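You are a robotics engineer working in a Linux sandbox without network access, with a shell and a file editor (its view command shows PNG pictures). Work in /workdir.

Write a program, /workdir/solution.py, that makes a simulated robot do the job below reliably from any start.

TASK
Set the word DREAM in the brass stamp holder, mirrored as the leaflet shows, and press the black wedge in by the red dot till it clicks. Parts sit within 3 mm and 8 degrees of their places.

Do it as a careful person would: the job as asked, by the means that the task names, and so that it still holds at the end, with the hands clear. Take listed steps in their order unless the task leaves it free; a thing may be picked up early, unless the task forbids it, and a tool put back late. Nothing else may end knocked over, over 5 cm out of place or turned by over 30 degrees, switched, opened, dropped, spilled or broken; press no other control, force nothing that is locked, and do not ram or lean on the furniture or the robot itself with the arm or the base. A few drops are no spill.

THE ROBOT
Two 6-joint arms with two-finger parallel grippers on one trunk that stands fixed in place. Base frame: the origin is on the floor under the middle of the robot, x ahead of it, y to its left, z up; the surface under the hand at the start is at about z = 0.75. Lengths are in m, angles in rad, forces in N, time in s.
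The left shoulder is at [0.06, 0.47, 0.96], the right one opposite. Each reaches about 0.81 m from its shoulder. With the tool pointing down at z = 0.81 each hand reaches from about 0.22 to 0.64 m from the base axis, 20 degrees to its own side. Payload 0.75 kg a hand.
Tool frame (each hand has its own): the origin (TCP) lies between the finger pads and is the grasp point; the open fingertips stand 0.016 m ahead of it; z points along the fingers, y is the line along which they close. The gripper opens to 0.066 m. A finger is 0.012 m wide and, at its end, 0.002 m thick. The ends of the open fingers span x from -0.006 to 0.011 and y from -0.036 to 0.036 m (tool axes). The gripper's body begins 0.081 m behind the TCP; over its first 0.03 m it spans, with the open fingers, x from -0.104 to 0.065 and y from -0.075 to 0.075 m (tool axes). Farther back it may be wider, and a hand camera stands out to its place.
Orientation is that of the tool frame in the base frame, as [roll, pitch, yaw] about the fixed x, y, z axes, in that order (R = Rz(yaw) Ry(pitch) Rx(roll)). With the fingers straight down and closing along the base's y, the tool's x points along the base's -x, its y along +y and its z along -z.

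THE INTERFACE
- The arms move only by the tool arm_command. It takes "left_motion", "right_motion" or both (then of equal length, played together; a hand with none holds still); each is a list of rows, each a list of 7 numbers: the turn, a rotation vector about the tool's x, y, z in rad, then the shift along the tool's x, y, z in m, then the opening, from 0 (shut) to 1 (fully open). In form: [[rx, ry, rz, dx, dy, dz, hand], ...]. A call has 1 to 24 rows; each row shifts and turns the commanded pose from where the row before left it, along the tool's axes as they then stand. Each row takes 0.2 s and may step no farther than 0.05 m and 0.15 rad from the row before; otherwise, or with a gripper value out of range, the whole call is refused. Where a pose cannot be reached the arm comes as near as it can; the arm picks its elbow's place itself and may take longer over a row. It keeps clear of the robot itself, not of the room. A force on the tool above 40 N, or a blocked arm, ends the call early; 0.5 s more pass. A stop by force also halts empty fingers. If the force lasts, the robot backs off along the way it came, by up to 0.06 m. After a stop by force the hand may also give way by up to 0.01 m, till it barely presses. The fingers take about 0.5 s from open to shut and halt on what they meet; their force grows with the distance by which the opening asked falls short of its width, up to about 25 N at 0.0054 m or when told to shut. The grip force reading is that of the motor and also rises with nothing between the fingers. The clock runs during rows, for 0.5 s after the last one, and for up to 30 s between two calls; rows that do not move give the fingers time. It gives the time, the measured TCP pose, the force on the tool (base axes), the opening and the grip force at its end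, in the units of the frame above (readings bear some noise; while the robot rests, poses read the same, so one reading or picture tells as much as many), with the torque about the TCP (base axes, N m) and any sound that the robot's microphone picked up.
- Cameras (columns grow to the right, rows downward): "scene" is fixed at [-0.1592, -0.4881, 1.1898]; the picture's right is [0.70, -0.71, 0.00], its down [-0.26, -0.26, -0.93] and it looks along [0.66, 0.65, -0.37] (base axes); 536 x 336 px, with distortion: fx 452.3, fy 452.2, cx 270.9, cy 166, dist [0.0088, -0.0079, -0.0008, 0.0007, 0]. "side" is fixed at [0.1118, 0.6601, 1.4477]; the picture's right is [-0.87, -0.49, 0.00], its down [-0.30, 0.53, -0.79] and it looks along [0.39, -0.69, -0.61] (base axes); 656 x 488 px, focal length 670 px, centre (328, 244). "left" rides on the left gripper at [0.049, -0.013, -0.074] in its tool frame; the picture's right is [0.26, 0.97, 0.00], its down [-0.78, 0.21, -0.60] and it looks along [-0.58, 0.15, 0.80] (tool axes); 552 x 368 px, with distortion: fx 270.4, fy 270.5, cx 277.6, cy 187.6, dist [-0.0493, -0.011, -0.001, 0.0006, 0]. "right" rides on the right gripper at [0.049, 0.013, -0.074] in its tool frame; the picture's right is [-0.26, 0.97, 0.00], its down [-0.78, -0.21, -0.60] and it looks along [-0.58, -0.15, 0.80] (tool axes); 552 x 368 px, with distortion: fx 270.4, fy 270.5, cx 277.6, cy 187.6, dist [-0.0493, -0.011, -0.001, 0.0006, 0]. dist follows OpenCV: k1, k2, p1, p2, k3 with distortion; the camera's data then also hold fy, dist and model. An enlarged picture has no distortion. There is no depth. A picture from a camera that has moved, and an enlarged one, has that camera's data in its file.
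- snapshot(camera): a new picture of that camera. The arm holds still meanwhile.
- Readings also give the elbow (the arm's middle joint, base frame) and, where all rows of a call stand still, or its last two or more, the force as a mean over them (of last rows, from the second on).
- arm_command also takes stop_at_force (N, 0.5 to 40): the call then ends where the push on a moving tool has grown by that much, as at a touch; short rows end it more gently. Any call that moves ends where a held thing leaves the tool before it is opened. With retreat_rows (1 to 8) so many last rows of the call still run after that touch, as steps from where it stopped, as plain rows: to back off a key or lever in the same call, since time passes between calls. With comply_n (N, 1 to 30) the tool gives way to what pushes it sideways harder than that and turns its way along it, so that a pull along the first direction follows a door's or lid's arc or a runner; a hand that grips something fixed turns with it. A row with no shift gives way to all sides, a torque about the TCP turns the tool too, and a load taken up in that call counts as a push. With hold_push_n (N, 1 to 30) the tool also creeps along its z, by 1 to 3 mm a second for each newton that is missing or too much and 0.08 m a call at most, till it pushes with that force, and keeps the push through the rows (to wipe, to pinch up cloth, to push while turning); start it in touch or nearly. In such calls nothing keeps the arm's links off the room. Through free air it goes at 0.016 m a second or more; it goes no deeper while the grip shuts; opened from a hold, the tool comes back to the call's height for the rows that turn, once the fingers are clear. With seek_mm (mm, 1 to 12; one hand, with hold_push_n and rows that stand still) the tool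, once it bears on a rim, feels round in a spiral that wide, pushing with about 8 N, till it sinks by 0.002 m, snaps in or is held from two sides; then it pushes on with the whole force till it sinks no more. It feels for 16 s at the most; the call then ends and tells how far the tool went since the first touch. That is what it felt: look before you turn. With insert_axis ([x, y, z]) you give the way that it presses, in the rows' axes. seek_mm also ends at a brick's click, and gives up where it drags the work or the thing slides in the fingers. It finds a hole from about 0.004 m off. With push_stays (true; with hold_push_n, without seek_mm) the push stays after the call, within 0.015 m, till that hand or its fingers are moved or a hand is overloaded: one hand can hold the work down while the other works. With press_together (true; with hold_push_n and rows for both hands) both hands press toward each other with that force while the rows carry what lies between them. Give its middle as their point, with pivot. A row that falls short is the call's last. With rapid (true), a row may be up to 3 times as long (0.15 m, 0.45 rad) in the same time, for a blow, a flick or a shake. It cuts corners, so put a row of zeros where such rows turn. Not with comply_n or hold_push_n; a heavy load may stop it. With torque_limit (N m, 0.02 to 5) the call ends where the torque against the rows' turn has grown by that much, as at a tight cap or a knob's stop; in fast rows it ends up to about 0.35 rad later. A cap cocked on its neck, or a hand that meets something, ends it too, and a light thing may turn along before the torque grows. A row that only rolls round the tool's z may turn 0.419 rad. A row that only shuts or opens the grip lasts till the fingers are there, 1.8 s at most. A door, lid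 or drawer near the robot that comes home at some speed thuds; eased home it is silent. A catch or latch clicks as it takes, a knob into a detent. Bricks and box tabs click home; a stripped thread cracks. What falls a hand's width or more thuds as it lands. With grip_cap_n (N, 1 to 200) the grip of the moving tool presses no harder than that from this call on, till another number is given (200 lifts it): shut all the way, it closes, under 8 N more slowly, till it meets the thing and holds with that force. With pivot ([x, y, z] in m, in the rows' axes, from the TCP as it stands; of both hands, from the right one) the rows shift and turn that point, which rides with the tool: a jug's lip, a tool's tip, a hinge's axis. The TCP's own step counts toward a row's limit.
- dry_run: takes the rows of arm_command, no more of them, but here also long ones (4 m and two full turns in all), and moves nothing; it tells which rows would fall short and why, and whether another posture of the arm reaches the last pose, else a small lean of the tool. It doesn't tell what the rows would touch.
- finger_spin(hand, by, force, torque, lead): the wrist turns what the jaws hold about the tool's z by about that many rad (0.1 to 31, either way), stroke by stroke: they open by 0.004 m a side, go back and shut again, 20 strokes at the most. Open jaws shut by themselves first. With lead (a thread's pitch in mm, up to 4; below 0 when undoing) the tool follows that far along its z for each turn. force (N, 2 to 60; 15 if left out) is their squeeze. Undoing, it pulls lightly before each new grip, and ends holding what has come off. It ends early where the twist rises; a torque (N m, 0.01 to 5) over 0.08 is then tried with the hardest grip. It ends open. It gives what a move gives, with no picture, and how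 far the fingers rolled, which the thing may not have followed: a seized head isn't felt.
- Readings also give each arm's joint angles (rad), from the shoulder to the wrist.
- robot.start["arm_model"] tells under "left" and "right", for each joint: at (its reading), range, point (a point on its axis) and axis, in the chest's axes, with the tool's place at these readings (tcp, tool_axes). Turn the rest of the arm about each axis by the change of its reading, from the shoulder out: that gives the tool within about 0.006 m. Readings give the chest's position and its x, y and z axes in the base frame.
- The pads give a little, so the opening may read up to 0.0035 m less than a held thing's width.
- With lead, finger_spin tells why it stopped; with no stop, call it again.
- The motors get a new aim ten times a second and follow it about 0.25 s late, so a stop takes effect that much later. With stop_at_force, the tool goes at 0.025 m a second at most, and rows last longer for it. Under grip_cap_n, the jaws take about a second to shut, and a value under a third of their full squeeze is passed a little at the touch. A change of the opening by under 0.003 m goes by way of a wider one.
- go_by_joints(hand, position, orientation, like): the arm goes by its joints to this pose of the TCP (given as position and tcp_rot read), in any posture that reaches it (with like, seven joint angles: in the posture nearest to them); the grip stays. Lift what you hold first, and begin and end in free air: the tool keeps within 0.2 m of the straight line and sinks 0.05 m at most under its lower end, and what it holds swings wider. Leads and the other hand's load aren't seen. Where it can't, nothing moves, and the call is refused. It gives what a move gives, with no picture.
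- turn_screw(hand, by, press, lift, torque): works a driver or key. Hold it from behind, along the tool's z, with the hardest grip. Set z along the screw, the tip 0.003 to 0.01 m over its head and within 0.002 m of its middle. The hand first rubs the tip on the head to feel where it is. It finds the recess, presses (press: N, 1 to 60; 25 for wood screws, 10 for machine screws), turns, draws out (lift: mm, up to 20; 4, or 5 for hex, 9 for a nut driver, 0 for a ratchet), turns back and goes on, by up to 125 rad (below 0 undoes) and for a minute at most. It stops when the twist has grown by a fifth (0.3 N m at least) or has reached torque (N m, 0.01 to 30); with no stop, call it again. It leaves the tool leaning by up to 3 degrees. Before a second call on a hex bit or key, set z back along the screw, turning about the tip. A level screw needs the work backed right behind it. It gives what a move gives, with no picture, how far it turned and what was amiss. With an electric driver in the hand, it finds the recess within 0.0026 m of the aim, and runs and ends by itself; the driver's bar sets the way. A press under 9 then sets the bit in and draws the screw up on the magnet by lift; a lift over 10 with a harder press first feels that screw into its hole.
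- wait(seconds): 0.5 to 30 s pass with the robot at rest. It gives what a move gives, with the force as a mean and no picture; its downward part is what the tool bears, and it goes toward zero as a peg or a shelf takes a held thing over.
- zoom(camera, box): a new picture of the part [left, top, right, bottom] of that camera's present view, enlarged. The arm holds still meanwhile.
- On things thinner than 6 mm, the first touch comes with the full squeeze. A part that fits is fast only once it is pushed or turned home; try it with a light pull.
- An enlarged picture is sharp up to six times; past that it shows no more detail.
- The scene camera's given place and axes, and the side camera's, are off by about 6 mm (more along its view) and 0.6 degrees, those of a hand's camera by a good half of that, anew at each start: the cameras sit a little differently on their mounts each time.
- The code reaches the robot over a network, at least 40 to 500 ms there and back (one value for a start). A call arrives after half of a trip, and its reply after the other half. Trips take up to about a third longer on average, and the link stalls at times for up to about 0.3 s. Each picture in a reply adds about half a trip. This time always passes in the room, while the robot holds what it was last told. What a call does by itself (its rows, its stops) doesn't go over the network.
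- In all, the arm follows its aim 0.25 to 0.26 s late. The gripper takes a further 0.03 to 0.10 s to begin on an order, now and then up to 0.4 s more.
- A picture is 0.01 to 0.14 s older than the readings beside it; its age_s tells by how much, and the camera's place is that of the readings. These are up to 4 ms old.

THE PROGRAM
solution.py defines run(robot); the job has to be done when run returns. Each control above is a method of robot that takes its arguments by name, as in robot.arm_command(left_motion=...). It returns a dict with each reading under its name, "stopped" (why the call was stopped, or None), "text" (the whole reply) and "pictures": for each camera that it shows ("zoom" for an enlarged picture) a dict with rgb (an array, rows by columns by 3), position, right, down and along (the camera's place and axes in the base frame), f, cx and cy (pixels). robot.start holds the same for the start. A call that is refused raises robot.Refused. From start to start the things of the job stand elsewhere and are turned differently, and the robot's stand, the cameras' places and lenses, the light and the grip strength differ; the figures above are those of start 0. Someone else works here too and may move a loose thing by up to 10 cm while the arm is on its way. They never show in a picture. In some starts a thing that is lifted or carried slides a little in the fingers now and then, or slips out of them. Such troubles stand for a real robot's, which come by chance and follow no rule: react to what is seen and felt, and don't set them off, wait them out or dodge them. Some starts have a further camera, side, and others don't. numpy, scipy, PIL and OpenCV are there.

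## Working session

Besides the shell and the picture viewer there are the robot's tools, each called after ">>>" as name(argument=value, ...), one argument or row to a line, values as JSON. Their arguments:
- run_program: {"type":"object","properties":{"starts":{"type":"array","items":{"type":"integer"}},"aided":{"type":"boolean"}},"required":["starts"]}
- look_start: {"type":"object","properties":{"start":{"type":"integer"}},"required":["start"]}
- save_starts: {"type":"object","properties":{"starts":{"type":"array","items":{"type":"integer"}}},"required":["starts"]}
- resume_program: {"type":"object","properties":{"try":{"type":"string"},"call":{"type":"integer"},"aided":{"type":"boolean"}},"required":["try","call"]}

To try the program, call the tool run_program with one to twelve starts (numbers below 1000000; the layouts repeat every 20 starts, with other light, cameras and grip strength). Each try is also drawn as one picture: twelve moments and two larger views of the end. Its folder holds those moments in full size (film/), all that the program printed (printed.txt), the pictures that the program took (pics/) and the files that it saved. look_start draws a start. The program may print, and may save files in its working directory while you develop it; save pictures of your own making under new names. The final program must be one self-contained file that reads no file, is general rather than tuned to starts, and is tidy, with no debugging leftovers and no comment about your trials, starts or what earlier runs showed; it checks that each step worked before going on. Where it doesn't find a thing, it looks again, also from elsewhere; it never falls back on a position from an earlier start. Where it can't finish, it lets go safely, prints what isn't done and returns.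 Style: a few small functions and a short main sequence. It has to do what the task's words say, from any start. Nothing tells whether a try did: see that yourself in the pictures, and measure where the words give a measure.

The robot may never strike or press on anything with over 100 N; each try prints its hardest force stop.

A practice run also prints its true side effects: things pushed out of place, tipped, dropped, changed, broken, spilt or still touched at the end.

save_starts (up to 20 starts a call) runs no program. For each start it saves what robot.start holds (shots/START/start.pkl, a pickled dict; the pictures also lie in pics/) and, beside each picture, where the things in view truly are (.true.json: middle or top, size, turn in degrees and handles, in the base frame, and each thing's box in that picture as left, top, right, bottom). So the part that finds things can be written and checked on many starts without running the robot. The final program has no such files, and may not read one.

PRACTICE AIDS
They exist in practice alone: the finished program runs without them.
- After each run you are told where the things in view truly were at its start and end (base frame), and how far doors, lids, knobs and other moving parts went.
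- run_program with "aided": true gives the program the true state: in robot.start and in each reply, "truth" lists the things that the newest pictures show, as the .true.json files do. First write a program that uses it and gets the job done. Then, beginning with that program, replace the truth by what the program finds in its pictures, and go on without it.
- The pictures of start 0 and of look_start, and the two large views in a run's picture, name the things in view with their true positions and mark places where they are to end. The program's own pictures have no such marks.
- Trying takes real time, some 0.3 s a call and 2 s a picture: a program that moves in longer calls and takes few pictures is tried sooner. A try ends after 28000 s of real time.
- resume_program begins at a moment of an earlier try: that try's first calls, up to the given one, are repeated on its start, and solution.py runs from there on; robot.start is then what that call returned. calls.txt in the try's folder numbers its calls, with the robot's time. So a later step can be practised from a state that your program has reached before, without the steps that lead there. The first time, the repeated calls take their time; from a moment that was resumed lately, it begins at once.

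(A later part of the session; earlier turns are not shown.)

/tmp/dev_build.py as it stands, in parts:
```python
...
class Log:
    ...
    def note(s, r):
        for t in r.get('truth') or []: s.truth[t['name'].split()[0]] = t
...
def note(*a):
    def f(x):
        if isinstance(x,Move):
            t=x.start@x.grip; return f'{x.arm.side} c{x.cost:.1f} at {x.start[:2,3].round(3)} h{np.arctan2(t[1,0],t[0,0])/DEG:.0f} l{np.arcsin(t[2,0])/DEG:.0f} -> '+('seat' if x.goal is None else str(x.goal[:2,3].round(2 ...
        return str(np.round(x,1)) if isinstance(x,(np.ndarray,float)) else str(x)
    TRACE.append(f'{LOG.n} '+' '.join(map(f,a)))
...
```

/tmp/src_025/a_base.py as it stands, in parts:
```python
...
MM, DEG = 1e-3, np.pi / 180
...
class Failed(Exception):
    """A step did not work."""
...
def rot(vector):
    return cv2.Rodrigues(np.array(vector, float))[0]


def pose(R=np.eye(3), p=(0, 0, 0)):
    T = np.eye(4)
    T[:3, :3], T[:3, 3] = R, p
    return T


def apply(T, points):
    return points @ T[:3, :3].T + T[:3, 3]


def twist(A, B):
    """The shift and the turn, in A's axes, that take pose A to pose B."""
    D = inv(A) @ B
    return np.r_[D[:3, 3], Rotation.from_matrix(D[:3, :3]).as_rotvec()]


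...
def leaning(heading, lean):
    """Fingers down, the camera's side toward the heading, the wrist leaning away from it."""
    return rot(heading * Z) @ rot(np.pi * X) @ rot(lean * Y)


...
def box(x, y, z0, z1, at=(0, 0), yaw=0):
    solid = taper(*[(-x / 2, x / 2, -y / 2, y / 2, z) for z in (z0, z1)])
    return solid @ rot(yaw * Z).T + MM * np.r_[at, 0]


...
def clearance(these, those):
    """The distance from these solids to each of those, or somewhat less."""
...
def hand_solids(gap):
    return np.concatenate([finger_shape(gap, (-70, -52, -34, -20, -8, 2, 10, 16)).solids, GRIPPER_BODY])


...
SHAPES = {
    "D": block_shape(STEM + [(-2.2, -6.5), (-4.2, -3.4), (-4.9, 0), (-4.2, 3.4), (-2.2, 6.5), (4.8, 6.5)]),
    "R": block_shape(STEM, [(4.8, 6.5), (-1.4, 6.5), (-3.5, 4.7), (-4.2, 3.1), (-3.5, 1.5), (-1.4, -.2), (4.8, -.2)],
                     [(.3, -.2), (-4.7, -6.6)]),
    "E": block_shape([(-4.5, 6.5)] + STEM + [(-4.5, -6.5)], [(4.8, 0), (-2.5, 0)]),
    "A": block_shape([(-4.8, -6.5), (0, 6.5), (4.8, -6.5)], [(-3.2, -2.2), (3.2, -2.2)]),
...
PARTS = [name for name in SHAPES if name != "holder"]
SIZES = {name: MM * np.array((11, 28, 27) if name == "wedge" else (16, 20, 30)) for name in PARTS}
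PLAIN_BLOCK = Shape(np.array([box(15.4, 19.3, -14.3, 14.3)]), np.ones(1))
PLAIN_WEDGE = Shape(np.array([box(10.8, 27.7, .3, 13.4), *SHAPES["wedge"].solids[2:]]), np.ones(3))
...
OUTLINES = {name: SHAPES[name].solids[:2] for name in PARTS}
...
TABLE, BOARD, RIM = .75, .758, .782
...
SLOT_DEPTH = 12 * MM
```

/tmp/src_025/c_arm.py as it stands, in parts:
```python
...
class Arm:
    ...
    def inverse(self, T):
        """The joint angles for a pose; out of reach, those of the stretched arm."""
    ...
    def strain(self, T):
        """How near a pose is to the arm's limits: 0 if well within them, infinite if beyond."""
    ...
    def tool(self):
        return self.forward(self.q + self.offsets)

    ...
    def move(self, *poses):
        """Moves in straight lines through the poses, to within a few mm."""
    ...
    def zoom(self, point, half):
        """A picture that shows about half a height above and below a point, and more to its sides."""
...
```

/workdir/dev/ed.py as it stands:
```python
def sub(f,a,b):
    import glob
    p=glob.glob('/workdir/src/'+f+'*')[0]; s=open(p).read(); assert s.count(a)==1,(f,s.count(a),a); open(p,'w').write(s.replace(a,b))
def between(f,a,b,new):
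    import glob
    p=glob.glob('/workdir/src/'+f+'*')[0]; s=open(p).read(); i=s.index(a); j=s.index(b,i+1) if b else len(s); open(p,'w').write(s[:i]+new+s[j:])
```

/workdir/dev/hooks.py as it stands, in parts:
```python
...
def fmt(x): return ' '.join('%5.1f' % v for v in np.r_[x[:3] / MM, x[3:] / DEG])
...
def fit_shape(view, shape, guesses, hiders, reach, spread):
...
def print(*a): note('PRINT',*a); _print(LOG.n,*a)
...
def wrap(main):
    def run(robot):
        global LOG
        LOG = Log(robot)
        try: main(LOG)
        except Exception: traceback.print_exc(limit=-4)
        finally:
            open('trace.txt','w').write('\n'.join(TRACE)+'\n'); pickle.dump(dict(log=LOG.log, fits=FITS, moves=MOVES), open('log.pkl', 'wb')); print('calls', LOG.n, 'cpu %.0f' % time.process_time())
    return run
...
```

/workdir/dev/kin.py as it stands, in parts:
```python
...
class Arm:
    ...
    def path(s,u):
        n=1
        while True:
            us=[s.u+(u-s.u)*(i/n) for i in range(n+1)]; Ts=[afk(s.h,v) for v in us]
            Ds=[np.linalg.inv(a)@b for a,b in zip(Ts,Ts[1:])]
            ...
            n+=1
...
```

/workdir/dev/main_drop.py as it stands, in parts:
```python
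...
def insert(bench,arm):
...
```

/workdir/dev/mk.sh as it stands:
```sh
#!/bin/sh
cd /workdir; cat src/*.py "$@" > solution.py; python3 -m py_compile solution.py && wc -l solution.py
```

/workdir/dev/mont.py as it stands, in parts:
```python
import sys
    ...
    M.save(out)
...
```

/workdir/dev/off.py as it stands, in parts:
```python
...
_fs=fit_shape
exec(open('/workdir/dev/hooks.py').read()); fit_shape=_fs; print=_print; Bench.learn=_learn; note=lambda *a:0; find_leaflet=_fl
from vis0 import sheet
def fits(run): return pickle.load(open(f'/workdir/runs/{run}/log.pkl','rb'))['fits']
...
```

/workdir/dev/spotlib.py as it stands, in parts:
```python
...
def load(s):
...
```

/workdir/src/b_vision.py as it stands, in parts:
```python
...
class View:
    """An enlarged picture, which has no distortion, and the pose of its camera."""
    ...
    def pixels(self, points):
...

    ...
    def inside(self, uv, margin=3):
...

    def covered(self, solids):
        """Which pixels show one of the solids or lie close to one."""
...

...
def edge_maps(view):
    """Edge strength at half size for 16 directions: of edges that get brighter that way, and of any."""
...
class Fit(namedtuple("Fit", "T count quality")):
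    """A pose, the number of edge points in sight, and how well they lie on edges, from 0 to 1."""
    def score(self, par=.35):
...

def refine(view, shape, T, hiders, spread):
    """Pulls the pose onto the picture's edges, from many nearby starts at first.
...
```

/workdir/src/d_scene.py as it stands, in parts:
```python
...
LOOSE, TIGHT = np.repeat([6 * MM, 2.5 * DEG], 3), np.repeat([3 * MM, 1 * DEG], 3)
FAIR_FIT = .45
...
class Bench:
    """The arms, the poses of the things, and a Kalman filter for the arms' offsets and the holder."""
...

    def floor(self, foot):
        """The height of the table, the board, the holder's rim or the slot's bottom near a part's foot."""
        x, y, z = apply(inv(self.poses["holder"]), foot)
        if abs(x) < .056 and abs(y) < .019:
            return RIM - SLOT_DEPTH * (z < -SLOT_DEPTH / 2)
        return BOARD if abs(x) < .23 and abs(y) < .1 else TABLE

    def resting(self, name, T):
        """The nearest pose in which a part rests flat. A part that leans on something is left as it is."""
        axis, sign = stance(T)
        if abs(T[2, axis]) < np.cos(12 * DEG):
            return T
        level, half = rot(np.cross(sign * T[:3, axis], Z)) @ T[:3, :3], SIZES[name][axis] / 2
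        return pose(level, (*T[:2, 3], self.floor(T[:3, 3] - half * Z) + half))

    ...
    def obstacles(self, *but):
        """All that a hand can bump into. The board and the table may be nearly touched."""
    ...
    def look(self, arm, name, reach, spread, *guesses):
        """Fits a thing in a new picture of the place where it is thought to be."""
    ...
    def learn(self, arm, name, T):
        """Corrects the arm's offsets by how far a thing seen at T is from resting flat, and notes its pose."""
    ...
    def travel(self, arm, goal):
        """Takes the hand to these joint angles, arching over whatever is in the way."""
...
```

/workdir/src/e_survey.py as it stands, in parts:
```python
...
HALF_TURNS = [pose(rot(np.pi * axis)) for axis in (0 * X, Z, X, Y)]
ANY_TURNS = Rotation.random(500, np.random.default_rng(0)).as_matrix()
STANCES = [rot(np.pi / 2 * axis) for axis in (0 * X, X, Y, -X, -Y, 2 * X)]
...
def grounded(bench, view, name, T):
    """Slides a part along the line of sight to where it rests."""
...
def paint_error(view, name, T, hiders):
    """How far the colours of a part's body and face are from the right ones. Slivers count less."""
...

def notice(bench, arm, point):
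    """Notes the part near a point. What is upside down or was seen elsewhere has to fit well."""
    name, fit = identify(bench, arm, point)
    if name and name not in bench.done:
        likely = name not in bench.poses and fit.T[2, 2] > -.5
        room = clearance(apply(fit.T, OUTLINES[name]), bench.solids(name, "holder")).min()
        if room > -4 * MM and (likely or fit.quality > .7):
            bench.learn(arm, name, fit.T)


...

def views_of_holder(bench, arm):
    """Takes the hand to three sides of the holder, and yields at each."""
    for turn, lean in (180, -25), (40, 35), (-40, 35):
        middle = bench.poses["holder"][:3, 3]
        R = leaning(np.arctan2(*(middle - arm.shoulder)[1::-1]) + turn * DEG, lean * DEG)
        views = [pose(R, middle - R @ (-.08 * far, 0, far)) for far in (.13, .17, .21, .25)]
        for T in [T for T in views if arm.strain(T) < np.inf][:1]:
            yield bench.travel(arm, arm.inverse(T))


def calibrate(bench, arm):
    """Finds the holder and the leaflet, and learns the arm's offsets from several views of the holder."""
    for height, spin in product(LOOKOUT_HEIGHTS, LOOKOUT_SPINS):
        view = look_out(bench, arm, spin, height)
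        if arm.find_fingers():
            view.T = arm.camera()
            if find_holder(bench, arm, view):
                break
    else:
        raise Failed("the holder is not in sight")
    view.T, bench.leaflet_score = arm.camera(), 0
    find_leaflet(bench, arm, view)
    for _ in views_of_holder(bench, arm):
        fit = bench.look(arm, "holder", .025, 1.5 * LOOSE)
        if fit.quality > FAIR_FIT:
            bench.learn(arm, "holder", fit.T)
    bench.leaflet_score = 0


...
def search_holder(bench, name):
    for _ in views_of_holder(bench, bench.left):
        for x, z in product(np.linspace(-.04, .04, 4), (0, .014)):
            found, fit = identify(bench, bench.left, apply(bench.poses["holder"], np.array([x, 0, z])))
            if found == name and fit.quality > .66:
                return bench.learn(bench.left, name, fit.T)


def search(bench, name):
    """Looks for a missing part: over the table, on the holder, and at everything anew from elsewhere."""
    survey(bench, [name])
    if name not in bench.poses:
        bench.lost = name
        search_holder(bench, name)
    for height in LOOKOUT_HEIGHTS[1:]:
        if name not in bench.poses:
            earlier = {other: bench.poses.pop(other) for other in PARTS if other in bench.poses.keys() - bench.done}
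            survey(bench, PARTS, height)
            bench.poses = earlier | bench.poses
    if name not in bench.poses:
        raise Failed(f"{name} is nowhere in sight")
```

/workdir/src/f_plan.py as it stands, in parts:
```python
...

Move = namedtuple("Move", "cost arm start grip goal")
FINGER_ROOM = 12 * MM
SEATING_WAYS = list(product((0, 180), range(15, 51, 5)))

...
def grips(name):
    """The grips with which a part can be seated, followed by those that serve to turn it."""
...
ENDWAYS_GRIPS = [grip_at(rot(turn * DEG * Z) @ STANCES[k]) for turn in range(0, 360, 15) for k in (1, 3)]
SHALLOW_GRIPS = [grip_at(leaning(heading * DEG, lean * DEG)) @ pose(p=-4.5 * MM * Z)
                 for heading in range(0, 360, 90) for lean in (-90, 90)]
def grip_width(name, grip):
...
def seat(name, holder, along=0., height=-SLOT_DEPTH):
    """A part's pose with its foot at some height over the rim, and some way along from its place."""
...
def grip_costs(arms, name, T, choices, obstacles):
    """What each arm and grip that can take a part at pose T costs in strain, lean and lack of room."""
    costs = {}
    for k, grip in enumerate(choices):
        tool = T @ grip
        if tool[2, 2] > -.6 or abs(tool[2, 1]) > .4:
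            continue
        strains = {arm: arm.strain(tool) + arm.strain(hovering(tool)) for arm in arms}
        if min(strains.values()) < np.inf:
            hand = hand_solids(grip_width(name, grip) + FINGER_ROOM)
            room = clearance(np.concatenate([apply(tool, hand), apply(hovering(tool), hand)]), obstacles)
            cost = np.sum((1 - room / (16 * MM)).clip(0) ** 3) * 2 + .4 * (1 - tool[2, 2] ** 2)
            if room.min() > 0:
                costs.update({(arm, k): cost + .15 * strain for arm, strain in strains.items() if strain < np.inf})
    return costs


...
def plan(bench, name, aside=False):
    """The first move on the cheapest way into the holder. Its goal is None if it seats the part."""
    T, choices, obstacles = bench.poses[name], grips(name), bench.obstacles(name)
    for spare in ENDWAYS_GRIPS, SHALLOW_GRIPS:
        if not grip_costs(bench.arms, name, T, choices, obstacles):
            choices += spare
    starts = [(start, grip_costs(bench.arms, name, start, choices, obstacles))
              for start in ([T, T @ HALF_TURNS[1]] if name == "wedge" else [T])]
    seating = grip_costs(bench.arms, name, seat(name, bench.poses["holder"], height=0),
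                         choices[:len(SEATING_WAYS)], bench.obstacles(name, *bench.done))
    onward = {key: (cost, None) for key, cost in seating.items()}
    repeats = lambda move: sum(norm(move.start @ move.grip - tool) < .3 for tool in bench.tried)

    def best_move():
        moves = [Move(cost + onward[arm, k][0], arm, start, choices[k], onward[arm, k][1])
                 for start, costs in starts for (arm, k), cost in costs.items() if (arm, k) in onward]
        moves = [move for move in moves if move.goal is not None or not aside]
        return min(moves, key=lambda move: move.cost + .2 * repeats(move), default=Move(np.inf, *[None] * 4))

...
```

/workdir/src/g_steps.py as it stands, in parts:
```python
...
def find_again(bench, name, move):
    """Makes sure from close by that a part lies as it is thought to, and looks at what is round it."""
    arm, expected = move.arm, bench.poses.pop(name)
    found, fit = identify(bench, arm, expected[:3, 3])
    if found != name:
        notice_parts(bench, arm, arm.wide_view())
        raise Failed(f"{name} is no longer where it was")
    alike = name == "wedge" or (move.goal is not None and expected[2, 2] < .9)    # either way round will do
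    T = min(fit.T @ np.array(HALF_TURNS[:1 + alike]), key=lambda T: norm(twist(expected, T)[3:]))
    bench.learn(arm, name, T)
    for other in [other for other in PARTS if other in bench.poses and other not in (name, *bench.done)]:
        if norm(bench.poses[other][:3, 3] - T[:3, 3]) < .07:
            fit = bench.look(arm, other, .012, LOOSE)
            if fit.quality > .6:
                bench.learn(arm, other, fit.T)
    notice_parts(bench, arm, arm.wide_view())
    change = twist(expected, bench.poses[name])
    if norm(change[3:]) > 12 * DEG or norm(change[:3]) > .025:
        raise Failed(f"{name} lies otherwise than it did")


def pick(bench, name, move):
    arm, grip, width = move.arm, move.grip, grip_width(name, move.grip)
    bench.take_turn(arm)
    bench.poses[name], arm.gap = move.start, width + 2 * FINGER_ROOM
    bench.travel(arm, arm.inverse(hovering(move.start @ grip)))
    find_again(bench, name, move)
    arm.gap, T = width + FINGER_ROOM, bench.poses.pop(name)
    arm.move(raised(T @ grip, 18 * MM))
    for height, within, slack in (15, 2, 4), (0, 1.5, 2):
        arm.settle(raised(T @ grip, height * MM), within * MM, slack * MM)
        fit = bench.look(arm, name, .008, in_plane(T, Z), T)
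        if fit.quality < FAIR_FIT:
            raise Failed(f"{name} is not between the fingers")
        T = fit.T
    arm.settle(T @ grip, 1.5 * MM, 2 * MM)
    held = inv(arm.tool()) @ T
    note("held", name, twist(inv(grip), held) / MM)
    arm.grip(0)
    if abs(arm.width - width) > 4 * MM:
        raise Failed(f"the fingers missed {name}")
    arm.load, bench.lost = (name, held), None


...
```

```bash
cd /workdir; awk '$1>=65 && $1<=145' runs/028_start65/trace.txt | grep -v "leaflet\|fit wedge" | cut -c1-110; echo; awk '$1>=423 && $1<=490' runs/028_start70/trace.txt | grep -v "leaflet\|fit wedge" | cut -c1-110; echo;  awk '$1>=140 && $1<=190' runs/028_start70/trace.txt | grep -v "leaflet\|fit wedge" | cut -c1-110
```

```text
65 PRINT Trying again: DROP D slot [array([24., 10.,  3.]), 0]
71 identify A 26.2 q0.55 True [ 400.1 -219.8  772.4]
96 identify R -12.7 q0.45 True [500.2  34.8 782.6]
97 identify R -14.9 q0.45 True [495.2  36.1 791.3]
98 identify R -127.3 q0.38 True [497.1  10.2 791.2]
99 identify R -15.4 q0.34 True [509.9  -5.2 795.4]
100 identify D 103.2 q0.70 True [498.3 -32.3 792.7]
100 learn l D [498.4 -32.5 794.3] 2+1 -90
100 move D right c0.1 at [ 0.498 -0.032] h90 l25 -> seat
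105 identify wedge 10.7 q0.53 True [519.4 -16.3 763.4]
106 PRINT Trying again: D is no longer where it was
111 identify A 29.3 q0.56 True [ 400.2 -218.7  773. ]
135 identify R -15.9 q0.46 True [499.8  35.2 784.7]
136 identify R -15.6 q0.46 True [497.4  35.9 790.2]
137 identify R -119.6 q0.38 True [497.8  13.7 791.6]
138 identify R -6.5 q0.35 True [508.7  -3.2 797.5]
139 identify D 105.0 q0.71 True [498.3 -31.5 793.2]
139 learn l D [498.5 -31.8 794.6] 2+1 -89
139 move D right c0.3 at [ 0.498 -0.032] h91 l40 -> seat
144 identify wedge 15.7 q0.54 True [519.9  -4.5 761.5]
145 PRINT Trying again: D is no longer where it was

423 PRINT Trying again: DROP M slot [array([-35.,  -1.,   7.]), 56]
431 identify A 24.7 q0.51 True [ 418.1 -222.2  763.6]
455 identify R 22.3 q0.48 True [505.5  41.5 786.7]
456 identify M 67.1 q0.68 True [514.   26.9 794.6]
456 learn l M [514.   26.9 794.6] 1+1 109
456 PRINT Trying again: no way to take M
486 identify R 25.6 q0.48 True [506.2  41.1 784.2]
487 identify M 63.6 q0.67 True [514.3  26.5 793.4]
487 learn l M [514.3  26.5 793.4] 1+1 109
487 PRINT Trying again: no way to take M

143 held R [ 3.3  1.9  0.4  5.7 -1.   7.1]
146 PRINT Trying again: stopped in row 1 (right hand): the held thing left the tool; the commanded pose is now
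154 identify R 100.6 q0.81 True [369.5 -30.7 760. ]
154 learn r R [369.5 -30.9 759.7] 0-1 -156
154 move R right c2.2 at [ 0.369 -0.031] h115 l0 -> [ 0.33 -0.14]
156 identify R 92.8 q0.67 True [373.3 -31.7 760. ]
156 learn r R [373.1 -32.4 759. ] 0-1 108
159 fit R q0.51 s59
164 fit R q0.50 s53
164 held R [-0.4  1.   0.2  4.4 -0.2  1.1]
168 fit R q0.55 s53
168 fit R q0.55 s53
168 load R [ 0.1  0.4 -0.4  0.1  0.2  0.5] q0.55
176 move R left c1.1 at [ 0.332 -0.14 ] h80 l-45 -> seat
181 identify R 117.0 q0.67 True [ 332.6 -138.6  759.6]
181 learn l R [ 332.7 -138.5  758.7] 0+1 7
183 identify wedge -24.8 q0.21 False [ 413.2 -103.   761.7]
183 PRINT Trying again: R lies otherwise than it did
188 move R left c1.8 at [ 0.333 -0.138] h-100 l40 -> [ 0.33 -0.14]
```

```bash
cd /workdir && python3 dev/mont.py m.png 4 0.7 runs/028_start65/dbg/{100,105,139,144}.jpg runs/028_start70/dbg/{455,456,156,181}.jpg
```

```text
(no output)
```

View /workdir/view/m.png

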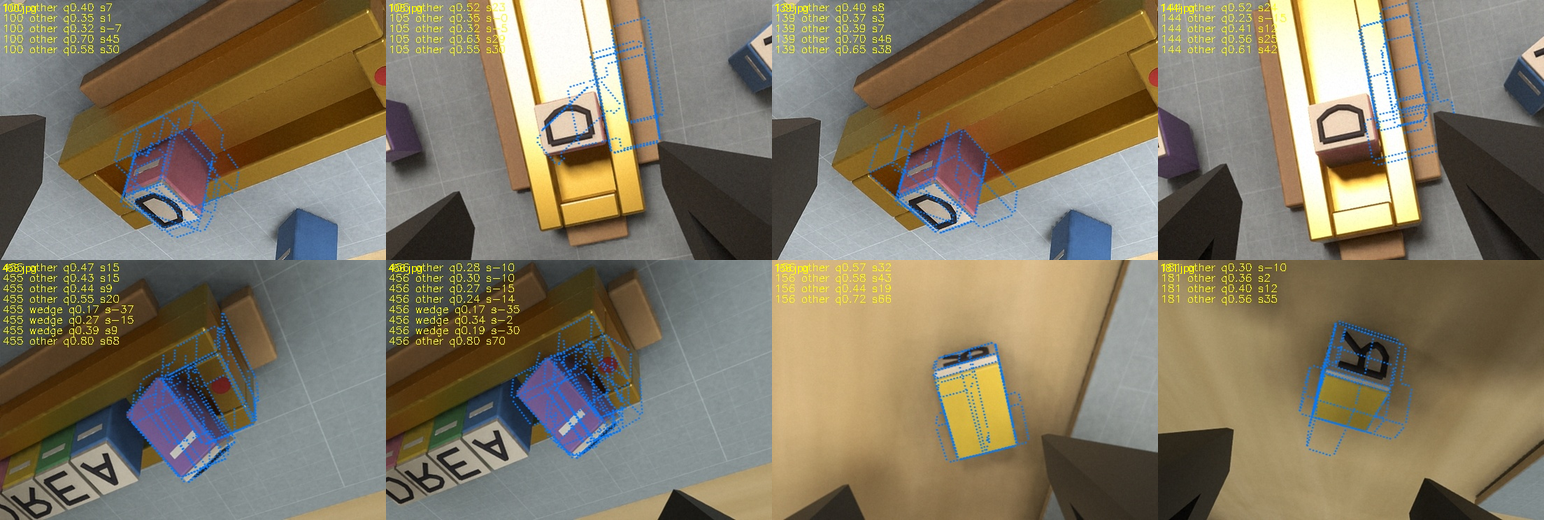

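```bash
cd /workdir && cat >> dev/hooks.py <<'E'
STATES=[]
_identify=identify
def identify(bench,arm,point,*a):
    st=dict(kind='id',poses=dict(bench.poses),done=list(bench.done),lost=bench.lost,point=point,args=a,side=arm.side,q=arm.q,offsets=arm.offsets,width=arm.width,mount=arm.mount)
    r=_identify(bench,arm,point,*a); STATES.append(dict(st,n=LOG.n,result=(r[0],r[1] and r[1].T),truth=dict(LOG.truth))); return r
_plan=plan
def plan(bench,name,*a):
    STATES.append(dict(kind='plan',n=LOG.n,name=name,poses=dict(bench.poses),done=list(bench.done),tried=list(bench.tried))); return _plan(bench,name,*a)
E
sed -i 's/moves=MOVES)/moves=MOVES, states=STATES)/' dev/hooks.py
cat > dev/t45.py <<'E'
import sys,time; sys.path.insert(0,'dev')
from off import *
plan=_plan
def view(f): p=f['pic']; return View(dict(rgb=cv2.imdecode(p['png'],1),f=p['f'],cx=p['cx'],cy=p['cy']),f['cam'])
def holder_of(f):
    for s in f['hiders']:
        e=[s[4]-s[0],s[2]-s[0],s[1]-s[0]]
        if np.allclose(norm(e,axis=1),(.112,.039,.024),atol=1e-4): return pose(np.transpose([x/norm(x) for x in e]),s.mean(0)+.012*Z)
class Rb: start=pickle.load(open('shots/0/start.pkl','rb'))
if __name__=='__main__':
  for run,ns,name in ('028_start65',[100,139],'D'),('028_start70',[455,456,487],'M'):
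    for n in ns:
        f=[f for f in fits(run) if f['n']==n and len(f['guesses'])==500][0]; v=view(f); H=holder_of(f); h=np.array(f['hiders'])
        isH=np.array([abs(s[:,2].min()-.758)<1e-4 and norm(s.mean(0)[:2]-H[:2,3])<1e-3 for s in h])
        real=np.concatenate([h[~isH],apply(H,SHAPES['holder'].solids)])
        for hh in h,real:
            b=fit_shape(v,PLAIN_BLOCK,f['guesses'],hh,.02,f['spread']); e=max((refine(v,SHAPES[name],b.T@t,hh,LOOSE) for t in HALF_TURNS),key=Fit.score)
            print(n,'q%.2f q%.2f s%.0f'%(b.quality,e.quality,e.score()),(apply(inv(H),e.T[:3,3])/MM).round(),e.T[2,:3].round(2),end=' | ')
        hf=fit_shape(v,SHAPES['holder'],[H],[*h[~isH],*apply(e.T,OUTLINES[name])],.012,LOOSE); print('holder q%.2f'%hf.quality,fmt(twist(H,hf.T)),(apply(inv(hf.T),e.T[:3,3])/MM).round())
  B=Bench(Rb); B.poses={'holder':H,'M':e.T,**{k:seat(k,H) for k in 'DREA'}}; B.done=list('DREA'); print((inv(H)@e.T).round(3))
  for G in grips('M'),ENDWAYS_GRIPS,SHALLOW_GRIPS:
    c=grip_costs(B.arms,'M',e.T,G,B.obstacles('M')); print(len(c),sorted(round(x,1) for x in c.values())[:5])
  print(plan(B,'M').cost)
E
python3 dev/t45.py 2>&1 | tail -22
```

```text
Traceback (most recent call last):
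  File "/workdir/dev/t45.py", line 3, in <module>
    plan=_plan
         ^^^^^
NameError: name '_plan' is not defined. Did you mean: 'plan'?
```

```bash
cd /workdir && sed -i 's/find_leaflet=_fl$/find_leaflet=_fl; plan=_plan; identify=_identify/' dev/off.py && sed -i '/^plan=_plan/d' dev/t45.py && python3 dev/t45.py 2>&1 | tail -26
```

```text
100 q0.58 q0.70 s104 [24.  3. 11.] [-0. -0.  1.] | 100 q0.58 q0.65 s102 [24.  3. 10.] [0.01 0.01 1.  ] | holder q0.59   3.7   4.5   5.7   0.3  -0.3   0.3 [21. -1.  5.]
139 q0.65 q0.71 s107 [24.  4. 11.] [0.   0.01 1.  ] | 139 q0.59 q0.55 s30 [  6.  18. -12.] [-0.77 -0.63 -0.02] | holder q0.56   3.1   4.7   6.2   0.5  -0.2   0.3 [  3.  13. -18.]
455 q0.80 q0.64 s76 [-36.   3.   9.] [ 0.24 -0.78  0.57] | 455 q0.79 q0.65 s83 [-36.   3.   9.] [ 0.23 -0.78  0.57] | holder q0.51   1.1   0.4   0.3   0.9  -0.1  -0.1 [-37.   3.   9.]
456 q0.80 q0.66 s81 [-36.   5.  12.] [ 0.24 -0.78  0.58] | 456 q0.80 q0.65 s84 [-36.   4.  12.] [ 0.24 -0.78  0.57] | holder q0.55   1.6   1.9   2.9   1.1  -0.1  -0.1 [-37.   3.   9.]
487 q0.79 q0.66 s80 [-36.   5.  11.] [ 0.24 -0.78  0.57] | 487 q0.79 q0.66 s85 [-36.   5.  11.] [ 0.24 -0.78  0.57] | holder q0.53   1.8   2.0   2.1   1.1  -0.1  -0.1 [-37.   3.   9.]
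[[ 0.922 -0.007 -0.388 -0.036]
 [ 0.308  0.621  0.721  0.005]
 [ 0.236 -0.784  0.575  0.011]
 [ 0.     0.     0.     1.   ]]
0 []
0 []
0 []
Traceback (most recent call last):
  File "/workdir/dev/t45.py", line 22, in <module>
    print(plan(B,'M').cost)
          ~~~~^^^^^^^
  File "<string>", line 942, in plan
off.Failed: no way to take M
```

```bash
cd /workdir && cat > dev/t46.py <<'E'
import sys; sys.path.insert(0,'dev')
from t45 import *
f=[f for f in fits('028_start70') if f['n']==455 and len(f['guesses'])==500][0]; H=holder_of(f); v=view(f); h=np.array(f['hiders'])
e=max((refine(v,SHAPES['M'],f['fit'][2]@t,h,LOOSE) for t in HALF_TURNS),key=Fit.score); T=e.T
B=Bench(Rb); B.poses={'holder':H,**{k:seat(k,H) for k in 'DREA'}}; obs=B.obstacles()
for fr in 12,8,5:
  for nm,G in ('ord',grips('M')),('end',ENDWAYS_GRIPS),('sha',SHALLOW_GRIPS):
    out=[]
    for k,g in enumerate(G):
        t=T@g
        if t[2,2]>-.6 or abs(t[2,1])>.8 or min(a.strain(t) for a in B.arms)==np.inf: continue
        hand=hand_solids(grip_width('M',g)+fr*MM); r=clearance(apply(t,hand),obs)
        out.append((round(r.min()/MM,1),int(r.argmin()),k,round(abs(t[2,1]),2),round(t[2,2],2)))
    print(fr,nm,[tuple(map(float,o)) for o in sorted(out)[::-1][:4]])
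E
python3 dev/t46.py
```

```text
12 ord [(2.7, 11.0, 79.0, 0.24, -0.97), (0.0, 11.0, 144.0, 0.24, -0.97), (-0.2, 11.0, 80.0, 0.24, -0.97), (-0.5, 11.0, 143.0, 0.24, -0.93)]
12 end [(-3.9, 3.0, 26.0, 0.57, -0.82), (-3.9, 3.0, 3.0, 0.57, -0.82), (-4.7, 3.0, 28.0, 0.57, -0.8), (-4.7, 3.0, 5.0, 0.57, -0.8)]
12 sha [(-1.5, 11.0, 6.0, 0.24, -0.78), (-1.7, 11.0, 3.0, 0.24, -0.78)]
8 ord [(4.6, 11.0, 79.0, 0.24, -0.97), (0.3, 12.0, 144.0, 0.24, -0.97), (0.2, 12.0, 80.0, 0.24, -0.97), (-0.9, 12.0, 143.0, 0.24, -0.93)]
8 end [(-2.8, 3.0, 26.0, 0.57, -0.82), (-2.8, 3.0, 3.0, 0.57, -0.82), (-3.6, 3.0, 28.0, 0.57, -0.8), (-3.6, 3.0, 5.0, 0.57, -0.8)]
8 sha [(-0.2, 12.0, 6.0, 0.24, -0.78), (-0.6, 12.0, 3.0, 0.24, -0.78)]
5 ord [(5.9, 11.0, 79.0, 0.24, -0.97), (1.4, 12.0, 144.0, 0.24, -0.97), (0.9, 12.0, 80.0, 0.24, -0.97), (0.2, 11.0, 143.0, 0.24, -0.93)]
5 end [(-1.9, 3.0, 26.0, 0.57, -0.82), (-1.9, 3.0, 3.0, 0.57, -0.82), (-2.7, 3.0, 28.0, 0.57, -0.8), (-2.7, 3.0, 5.0, 0.57, -0.8)]
5 sha [(-0.6, 12.0, 6.0, 0.24, -0.78), (-0.9, 12.0, 3.0, 0.24, -0.78)]
```

```bash
cd /workdir && cat > /tmp/e.py <<'E'
import sys; sys.path.insert(0,'/workdir/dev')
from ed import *
between('d_','    def floor(self, foot):','    def resting','''    def floor(self, name, T):
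        """The height of what is under a part: the table, the board, the holder's rim or the slot's bottom."""
        local = inv(self.poses["holder"]) @ T
        x, y = abs(local[:2, 3])
        slim = local[2, 2] > .9 or SIZES[name] @ abs(local[1, :3]) < .025
        if x < .056 and y < .019:
            return RIM - SLOT_DEPTH * (slim and x < .048 and y < .011)
        return BOARD if x < .23 and y < .1 else TABLE

''')
sub('d_','''        level, half = rot(np.cross(sign * T[:3, axis], Z)) @ T[:3, :3], SIZES[name][axis] / 2
        return pose(level, (*T[:2, 3], self.floor(T[:3, 3] - half * Z) + half))''','''        level = rot(np.cross(sign * T[:3, axis], Z)) @ T[:3, :3]
        return pose(level, (*T[:2, 3], self.floor(name, T) + SIZES[name][axis] / 2))''')
between('e_','def identify(','def notice(','''def identify(bench, arm, point, *hints):
    """The name and the fit of the part near a point, told by its edges, letter and colour, or None.

    Hints are pairs of a name and a pose that are worth a try as well.
    """
    view, hiders = arm.zoom(point, .04), np.array(bench.hiders(arm, None, point))
    beside = clearance(box(1, 1, -30, 0)[None] + point, hiders) > 0
    edge_maps(view)[:, view.covered(hiders[beside])[::2, ::2]] = 0

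    def rough_fit(name, turns, spread=LOOSE):
        guesses = [grounded(bench, view, name, pose(R, point)) for R in turns]
        fit = fit_shape(view, PLAIN_WEDGE if name == "wedge" else PLAIN_BLOCK, guesses, hiders, .02, spread)
        return fit._replace(T=grounded(bench, view, name, fit.T))

    flat = lambda *stances: [rot(yaw * Z) @ STANCES[k] for yaw in np.arange(12) * np.pi / 12 for k in stances]
    refined = lambda name, T: refine(view, SHAPES[name], T, hiders, LOOSE)
    wedges = [refined("wedge", rough_fit("wedge", turns).T) for turns in (flat(0), flat(2, 4), flat(5))]
    block = rough_fit("D", flat(0, 1, 2)).T
    fits = [(name, refined(name, block @ turn)) for name, turn in product(PARTS[:-1], HALF_TURNS)]
    fits.append(("wedge", max(wedges, key=lambda fit: fit.score(.58))))
    fits += [(name, fit_shape(view, SHAPES[name], [T], hiders, .015, LOOSE)) for name, T in hints]
    seats = [seat("wedge", bench.poses["holder"], along * MM) for along in (0, -5, 5)]
    if norm(seats[0][:3, 3] - point) < .02:
        fits += [("wedge", fit_shape(view, SHAPES["wedge"], [T], hiders, .004, TIGHT)) for T in seats]
    if bench.lost and (leaner := rough_fit(bench.lost, ANY_TURNS, LOOSE * (1, 1, 1, 4, 4, 4))).quality > .64:
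        fits += [(bench.lost, refined(bench.lost, leaner.T @ turn)) for turn in HALF_TURNS]
    scores = [fit.score() - 400 * paint_error(view, name, fit.T, hiders) for name, fit in fits]
    name, fit = fits[np.argmax(scores)]
    whole = view.inside(view.pixels(apply(fit.T, OUTLINES[name]))).all()
    note("identify", name, max(scores), "q%.2f" % fit.quality, whole, fit.T[:3, 3] / MM)
    return (name, fit) if whole and max(scores) > 25 and fit.quality > .55 else (None, None)


''')
between('e_','def views_of_holder','def calibrate','''def views_of_holder(bench, arm):
    """Looks at the holder from three sides to learn the arm's offsets, and yields at each."""
    for turn, lean in (180, -25), (40, 35), (-40, 35):
        middle = bench.poses["holder"][:3, 3]
        R = leaning(np.arctan2(*(middle - arm.shoulder)[1::-1]) + turn * DEG, lean * DEG)
        views = [pose(R, middle - R @ (-.08 * far, 0, far)) for far in (.13, .17, .21, .25)]
        for T in [T for T in views if arm.strain(T) < np.inf][:1]:
            bench.travel(arm, arm.inverse(T))
            fit = bench.look(arm, "holder", .025, 1.5 * LOOSE)
            if fit.quality > FAIR_FIT:
                bench.learn(arm, "holder", fit.T)
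            yield


''')
sub('e_','''    for _ in views_of_holder(bench, arm):
        fit = bench.look(arm, "holder", .025, 1.5 * LOOSE)
        if fit.quality > FAIR_FIT:
            bench.learn(arm, "holder", fit.T)
    bench.leaflet_score = 0
''','''    list(views_of_holder(bench, arm))
    bench.leaflet_score = 0
''')
sub('e_','''        for x, z in product(np.linspace(-.04, .04, 4), (0, .014)):
            found, fit = identify(bench, bench.left, apply(bench.poses["holder"], np.array([x, 0, z])))
            if found == name and fit.quality > .66:''','''        for x in np.linspace(-.04, .04, 5):
            found, fit = identify(bench, bench.left, apply(bench.poses["holder"], np.array([x, 0, .005])))
            if found == name and fit.quality > .62:''')
sub('e_','''    if name not in bench.poses:
        raise Failed(f"{name} is nowhere''','''    bench.lost = None
    if name not in bench.poses:
        raise Failed(f"{name} is nowhere''')
sub('g_','''    arm.load, bench.lost = (name, held), None
''','''    arm.load = name, held
''')
sub('g_','identify(bench, arm, expected[:3, 3])','identify(bench, arm, expected[:3, 3], (name, expected))')
sub('g_','''    arm.gap, T = width + FINGER_ROOM, bench.poses.pop(name)''','''    arm.gap, T = width + FINGER_ROOM - 2 * LEEWAY * (move.cost > CRAMPED), bench.poses.pop(name)''')
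sub('f_','''FINGER_ROOM = 12 * MM
''','''FINGER_ROOM, LEEWAY = 12 * MM, 2.5 * MM    # the fingers open less by the leeway where they have no room
CRAMPED = 4    # what a grip costs at least if it needs the leeway
''')
sub('f_','''            cost = np.sum((1 - room / (16 * MM)).clip(0) ** 3) * 2 + .4 * (1 - tool[2, 2] ** 2)
            if room.min() > 0:''','''            cost = 2 * np.sum((1 - room / (16 * MM)).clip(0) ** 3 + (room < 0)) + .4 * (1 - tool[2, 2] ** 2)
            if room.min() > -LEEWAY:''')
sub('f_','''        if not grip_costs(bench.arms, name, T, choices, obstacles):
''','''        if min(grip_costs(bench.arms, name, T, choices, obstacles).values(), default=np.inf) > CRAMPED:
''')
E
python3 /tmp/e.py; grep -h " move " runs/02[4-7]*/trace.txt | awk '{print substr($5,2)}' | sort -n | tail -8 | tr '\n' ' '
cat > dev/t47.py <<'E'
# false alarms of identify on the holder while a part is lost
import sys; sys.path.insert(0,'dev')
from t45 import *
import off
from multiprocessing import Pool
cv2.setNumThreads(1)
def run_id(f,lost,done,hints=(),H=None,point=None):
    v=view(f); H=holder_of(f) if H is None else H; B=Bench(Rb); B.poses={'holder':H,**{k:seat(k,H) for k in done}}; B.done=list(done); B.lost=lost; A=B.left
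    A.zoom=lambda *a:v; B.hiders=lambda *a:f['hiders']; out=[]; off.note=lambda *a:out.append(a)
    r=identify(B,A,point,*hints); return r,out[-1]
def job(a):
    f,lost=a; H=holder_of(f); x=apply(inv(H),f['guesses'][0][:3,3])[0]
    r,o=run_id(f,lost,'DR',point=apply(H,np.array([np.clip(x,-.04,.04),0,.005])))
    return (f['n'],lost,r[0],round(o[2]),o[3],(apply(inv(H),r[1].T[:3,3])/MM).round()) if r[0] else None
if __name__=='__main__':
    F=[f for f in fits('026_start62') if len(f['guesses'])==36 and holder_of(f) is not None and abs(apply(inv(holder_of(f)),f['guesses'][0][:3,3])[1])<.015 and f['n']>190][:96:2]
    print(len(F))
    with Pool(2) as P:
        for o in P.map(job,[(f,l) for f in F for l in ('R','wedge')]):
            if o: print(*o)
E
time python3 dev/t47.py
```

```text
2.2 2.6 2.6 2.6 2.7 2.7 3.1 4.3 48
215 R R 58 q0.62 [-47.   6.  16.]
215 wedge R 58 q0.62 [-47.   6.  16.]
221 R D 113 q0.78 [39. -1.  5.]
221 wedge D 113 q0.78 [39. -1.  5.]
356 R R 91 q0.78 [-44.   0.   7.]
356 wedge R 50 q0.60 [-50.   6.  15.]
362 R R 44 q0.56 [38. -4.  8.]
362 wedge R 44 q0.56 [38. -4.  8.]
490 R D 59 q0.68 [39.  5.  0.]
490 wedge D 59 q0.68 [39.  5.  0.]
495 R R 88 q0.73 [-44.   0.   8.]
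495 wedge R 50 q0.60 [-50.   6.  15.]
501 R R 38 q0.56 [35. -5.  9.]
501 wedge R 31 q0.63 [46. -4. -2.]
688 R R 37 q0.62 [38.  1.  7.]
688 wedge R 37 q0.62 [38.  1.  7.]
697 R R 27 q0.63 [-4.  0.  3.]
697 wedge R 27 q0.63 [-4.  0.  3.]
real	4m22.634s
user	8m28.238s
sys	0m0.839s
```

```bash
cd /workdir && cat > /tmp/e.py <<'E'
import sys; sys.path.insert(0,'/workdir/dev')
from ed import *
sub('e_','np.linspace(-.04, .04, 5)','np.linspace(.04, -.04, 5)')
sub('f_','"cost arm start grip goal"','"cost arm start grip goal cramped"')
sub('f_','onward[arm, k][1])\n','onward[arm, k][1], cost > CRAMPED)\n')
sub('f_','*[None] * 4','*[None] * 5')
sub('g_','(move.cost > CRAMPED)','move.cramped')
E
python3 /tmp/e.py; dev/mk.sh dev/hooks.py dev/main_drop.py
```

```text
1352 solution.py
```

>>> run_program(
  starts=[65,70,67,63],
  aided=true,
)

```text
start 65: the program ran to its end; ended at 1372 s after 623 calls; force stops 0; side effects: none; picture: runs/029_start65/film.png
truly, at the start (base frame, m): pink letter block middle [0.417, -0.293, 0.765], turned -37.0 degrees; yellow letter block middle [0.467, -0.106, 0.773], turned 66.0 degrees; green letter block middle [0.412, 0.024, 0.773], turned -104.0 degrees; blue letter block middle [0.576, -0.022, 0.773], turned -61.0 degrees; purple letter block middle [0.432, -0.017, 0.773], turned -174.0 degrees; locking wedge middle [0.356, -0.064, 0.763], turned 94.0 degrees; orange letter block middle [0.46, 0.115, 0.773], turned -90.0 degrees; brass stamp holder middle [0.505, -0.01, 0.77], turned -90.0 degrees; lettering board middle [0.505, -0.01, 0.757], turned -90.0 degrees; red letter block middle [0.545, -0.195, 0.773], turned -90.0 degrees; teal letter block middle [0.545, 0.175, 0.773], turned 90.0 degrees
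truly, at the end (base frame, m): pink letter block middle [0.505, -0.048, 0.785], turned -90.0 degrees; yellow letter block middle [0.505, -0.032, 0.785], turned -90.0 degrees; green letter block middle [0.505, -0.016, 0.785], turned -90.0 degrees; blue letter block middle [0.505, 0.0, 0.785], turned -90.0 degrees; purple letter block middle [0.505, 0.017, 0.785], turned -90.0 degrees; locking wedge middle [0.505, 0.031, 0.784], turned -90.0 degrees; red letter block middle [0.545, -0.195, 0.773], turned -90.0 degrees; orange letter block middle [0.46, 0.115, 0.773], turned -90.0 degrees; teal letter block middle [0.545, 0.175, 0.773], turned 90.0 degrees
66 Trying again: DROP D edge [array([ 115., -132.,  -24.]), 90]
88 Trying again: D is no longer where it was
167 Trying again: DROP R edge [array([  11., -150.,  -24.]), 90]
271 Trying again: DROP E slot [array([-2.,  8.,  3.]), 0]
367 Trying again: DROP A rim [array([-25., -88., -16.]), 90]
504 Trying again: DROP wedge edge [array([  -6., -112.,  -24.]), 79]
619 SOUND ['heard: snap']
623 calls 623 cpu 379

start 70: the program ran to its end; ended at 553 s after 196 calls; force stops 0; side effects: none; picture: runs/029_start70/film.png
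truly, at the start (base frame, m): pink letter block middle [0.327, -0.047, 0.765], turned -24.0 degrees; yellow letter block middle [0.408, -0.13, 0.773], turned -151.0 degrees; green letter block middle [0.484, -0.146, 0.773], turned 5.0 degrees; blue letter block middle [0.456, 0.036, 0.773], turned -164.0 degrees; purple letter block middle [0.532, 0.14, 0.773], turned -9.0 degrees; locking wedge middle [0.468, -0.097, 0.771], turned -159.0 degrees; orange letter block middle [0.46, 0.115, 0.773], turned -90.0 degrees; red letter block middle [0.545, -0.195, 0.773], turned -90.0 degrees; brass stamp holder middle [0.505, -0.01, 0.77], turned -90.0 degrees; lettering board middle [0.505, -0.01, 0.757], turned -90.0 degrees; teal letter block middle [0.545, 0.175, 0.773], turned 90.0 degrees; stamp leaflet middle [0.758, -0.102, 0.883], turned -101.0 degrees
truly, at the end (base frame, m): pink letter block middle [0.5, -0.02, 0.788], turned 0.0 degrees; yellow letter block middle [0.408, -0.13, 0.773], turned -151.0 degrees; green letter block middle [0.484, -0.146, 0.773], turned 5.0 degrees; blue letter block middle [0.456, 0.036, 0.773], turned -164.0 degrees; purple letter block middle [0.532, 0.14, 0.773], turned -9.0 degrees; locking wedge middle [0.468, -0.097, 0.771], turned -159.0 degrees; orange letter block middle [0.46, 0.115, 0.773], turned -90.0 degrees; red letter block middle [0.545, -0.195, 0.773], turned -90.0 degrees; teal letter block middle [0.545, 0.175, 0.773], turned 90.0 degrees
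62 Trying again: DROP D slot [array([10., -5.,  6.]), 70]
93 Trying again: no way to take D
126 Trying again: no way to take D
159 Trying again: no way to take D
192 Trying again: no way to take D
192 Not done: D, R, E, A, M, wedge (too many tries with D)
196 calls 196 cpu 153

start 67: the program ran to its end; ended at 1445 s after 530 calls; force stops 0; side effects: none; picture: runs/029_start67/film.png
truly, at the start (base frame, m): pink letter block middle [0.437, -0.08, 0.773], turned -94.0 degrees; yellow letter block middle [0.526, -0.198, 0.773], turned -26.0 degrees; green letter block middle [0.601, -0.253, 0.773], turned -48.0 degrees; blue letter block middle [0.39, 0.069, 0.765], turned -134.0 degrees; purple letter block middle [0.538, 0.016, 0.773], turned 65.0 degrees; locking wedge middle [0.329, -0.186, 0.763], turned 66.0 degrees; orange letter block middle [0.46, 0.015, 0.773], turned -90.0 degrees; teal letter block middle [0.545, 0.075, 0.773], turned 90.0 degrees; brass stamp holder middle [0.505, -0.11, 0.77], turned -90.0 degrees; lettering board middle [0.505, -0.11, 0.757], turned -90.0 degrees; red letter block middle [0.545, -0.295, 0.773], turned -90.0 degrees; stamp leaflet middle [0.778, -0.014, 0.883], turned -81.0 degrees
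truly, at the end (base frame, m): pink letter block middle [0.505, -0.149, 0.785], turned -89.0 degrees; yellow letter block middle [0.502, -0.131, 0.788], turned -90.0 degrees; green letter block middle [0.601, -0.253, 0.773], turned -48.0 degrees; blue letter block middle [0.39, 0.069, 0.765], turned -134.0 degrees; purple letter block middle [0.538, 0.016, 0.773], turned 65.0 degrees; locking wedge middle [0.329, -0.186, 0.763], turned 66.0 degrees; red letter block middle [0.545, -0.295, 0.773], turned -90.0 degrees; slotted stand middle [0.505, 0.63, 0.76], turned -90.0 degrees; brass stamp holder middle [0.505, -0.11, 0.77], turned -90.0 degrees; lettering board middle [0.505, -0.11, 0.757], turned -90.0 degrees
69 Trying again: DROP D edge [array([  45., -127.,  -24.]), 90]
110 Trying again: stopped in row 2 (right hand): the held thing left the tool; the commanded pose is now the measured one
228 Trying again: DROP R slot [array([22., -1.,  6.]), 52]
258 Trying again: no way to take R
371 Trying again: R is nowhere in sight
408 Trying again: no way to take R
526 Trying again: R is nowhere in sight
526 Not done: R, E, A, M, wedge (too many tries with R)
530 calls 530 cpu 530

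start 63: the program ran to its end; ended at 2325 s after 961 calls; force stops 0; side effects: none; picture: runs/029_start63/film.png
truly, at the start (base frame, m): pink letter block middle [0.367, -0.182, 0.765], turned 64.0 degrees; yellow letter block middle [0.378, 0.061, 0.76], turned -100.0 degrees; green letter block middle [0.502, -0.26, 0.765], turned -96.0 degrees; blue letter block middle [0.636, 0.113, 0.765], turned 120.0 degrees; purple letter block middle [0.41, -0.124, 0.773], turned -124.0 degrees; locking wedge middle [0.322, -0.058, 0.763], turned -142.0 degrees; orange letter block middle [0.46, 0.115, 0.773], turned -90.0 degrees; brass stamp holder middle [0.505, -0.01, 0.77], turned -90.0 degrees; lettering board middle [0.505, -0.01, 0.757], turned -90.0 degrees; teal letter block middle [0.545, 0.175, 0.773], turned 90.0 degrees; red letter block middle [0.545, -0.195, 0.773], turned -90.0 degrees
truly, at the end (base frame, m): pink letter block middle [0.505, -0.049, 0.785], turned -90.0 degrees; yellow letter block middle [0.505, -0.033, 0.785], turned -90.0 degrees; green letter block middle [0.505, -0.017, 0.785], turned -90.0 degrees; blue letter block middle [0.505, -0.001, 0.785], turned -90.0 degrees; purple letter block middle [0.504, 0.017, 0.785], turned -89.0 degrees; locking wedge middle [0.327, -0.239, 0.756], turned 120.0 degrees; red letter block middle [0.545, -0.195, 0.773], turned -90.0 degrees; orange letter block middle [0.46, 0.115, 0.773], turned -90.0 degrees; teal letter block middle [0.545, 0.175, 0.773], turned 90.0 degrees
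68 Trying again: DROP D edge [array([  28., -128.,  -22.]), 90]
222 Trying again: DROP R edge [array([ -33., -144.,  -22.]), 90]
235 Trying again: R is not between the fingers
251 Trying again: R is not between the fingers
327 Trying again: DROP E edge [array([ -4., -95., -16.]), 90]
442 Trying again: DROP A slot [array([-33.,   0.,   7.]), 68]
476 Trying again: no way to take A
513 Trying again: no way to take A
669 Trying again: DROP M edge [array([ 31., -92., -16.]), 90]
755 Trying again: DROP wedge edge [array([  11., -113.,  -21.]), 90]
885 Trying again: wedge is not between the fingers
908 Trying again: wedge is not between the fingers
931 Trying again: wedge is not between the fingers
954 Trying again: wedge is not between the fingers
954 Not done: wedge (too many tries with wedge)
961 calls 961 cpu 744
```

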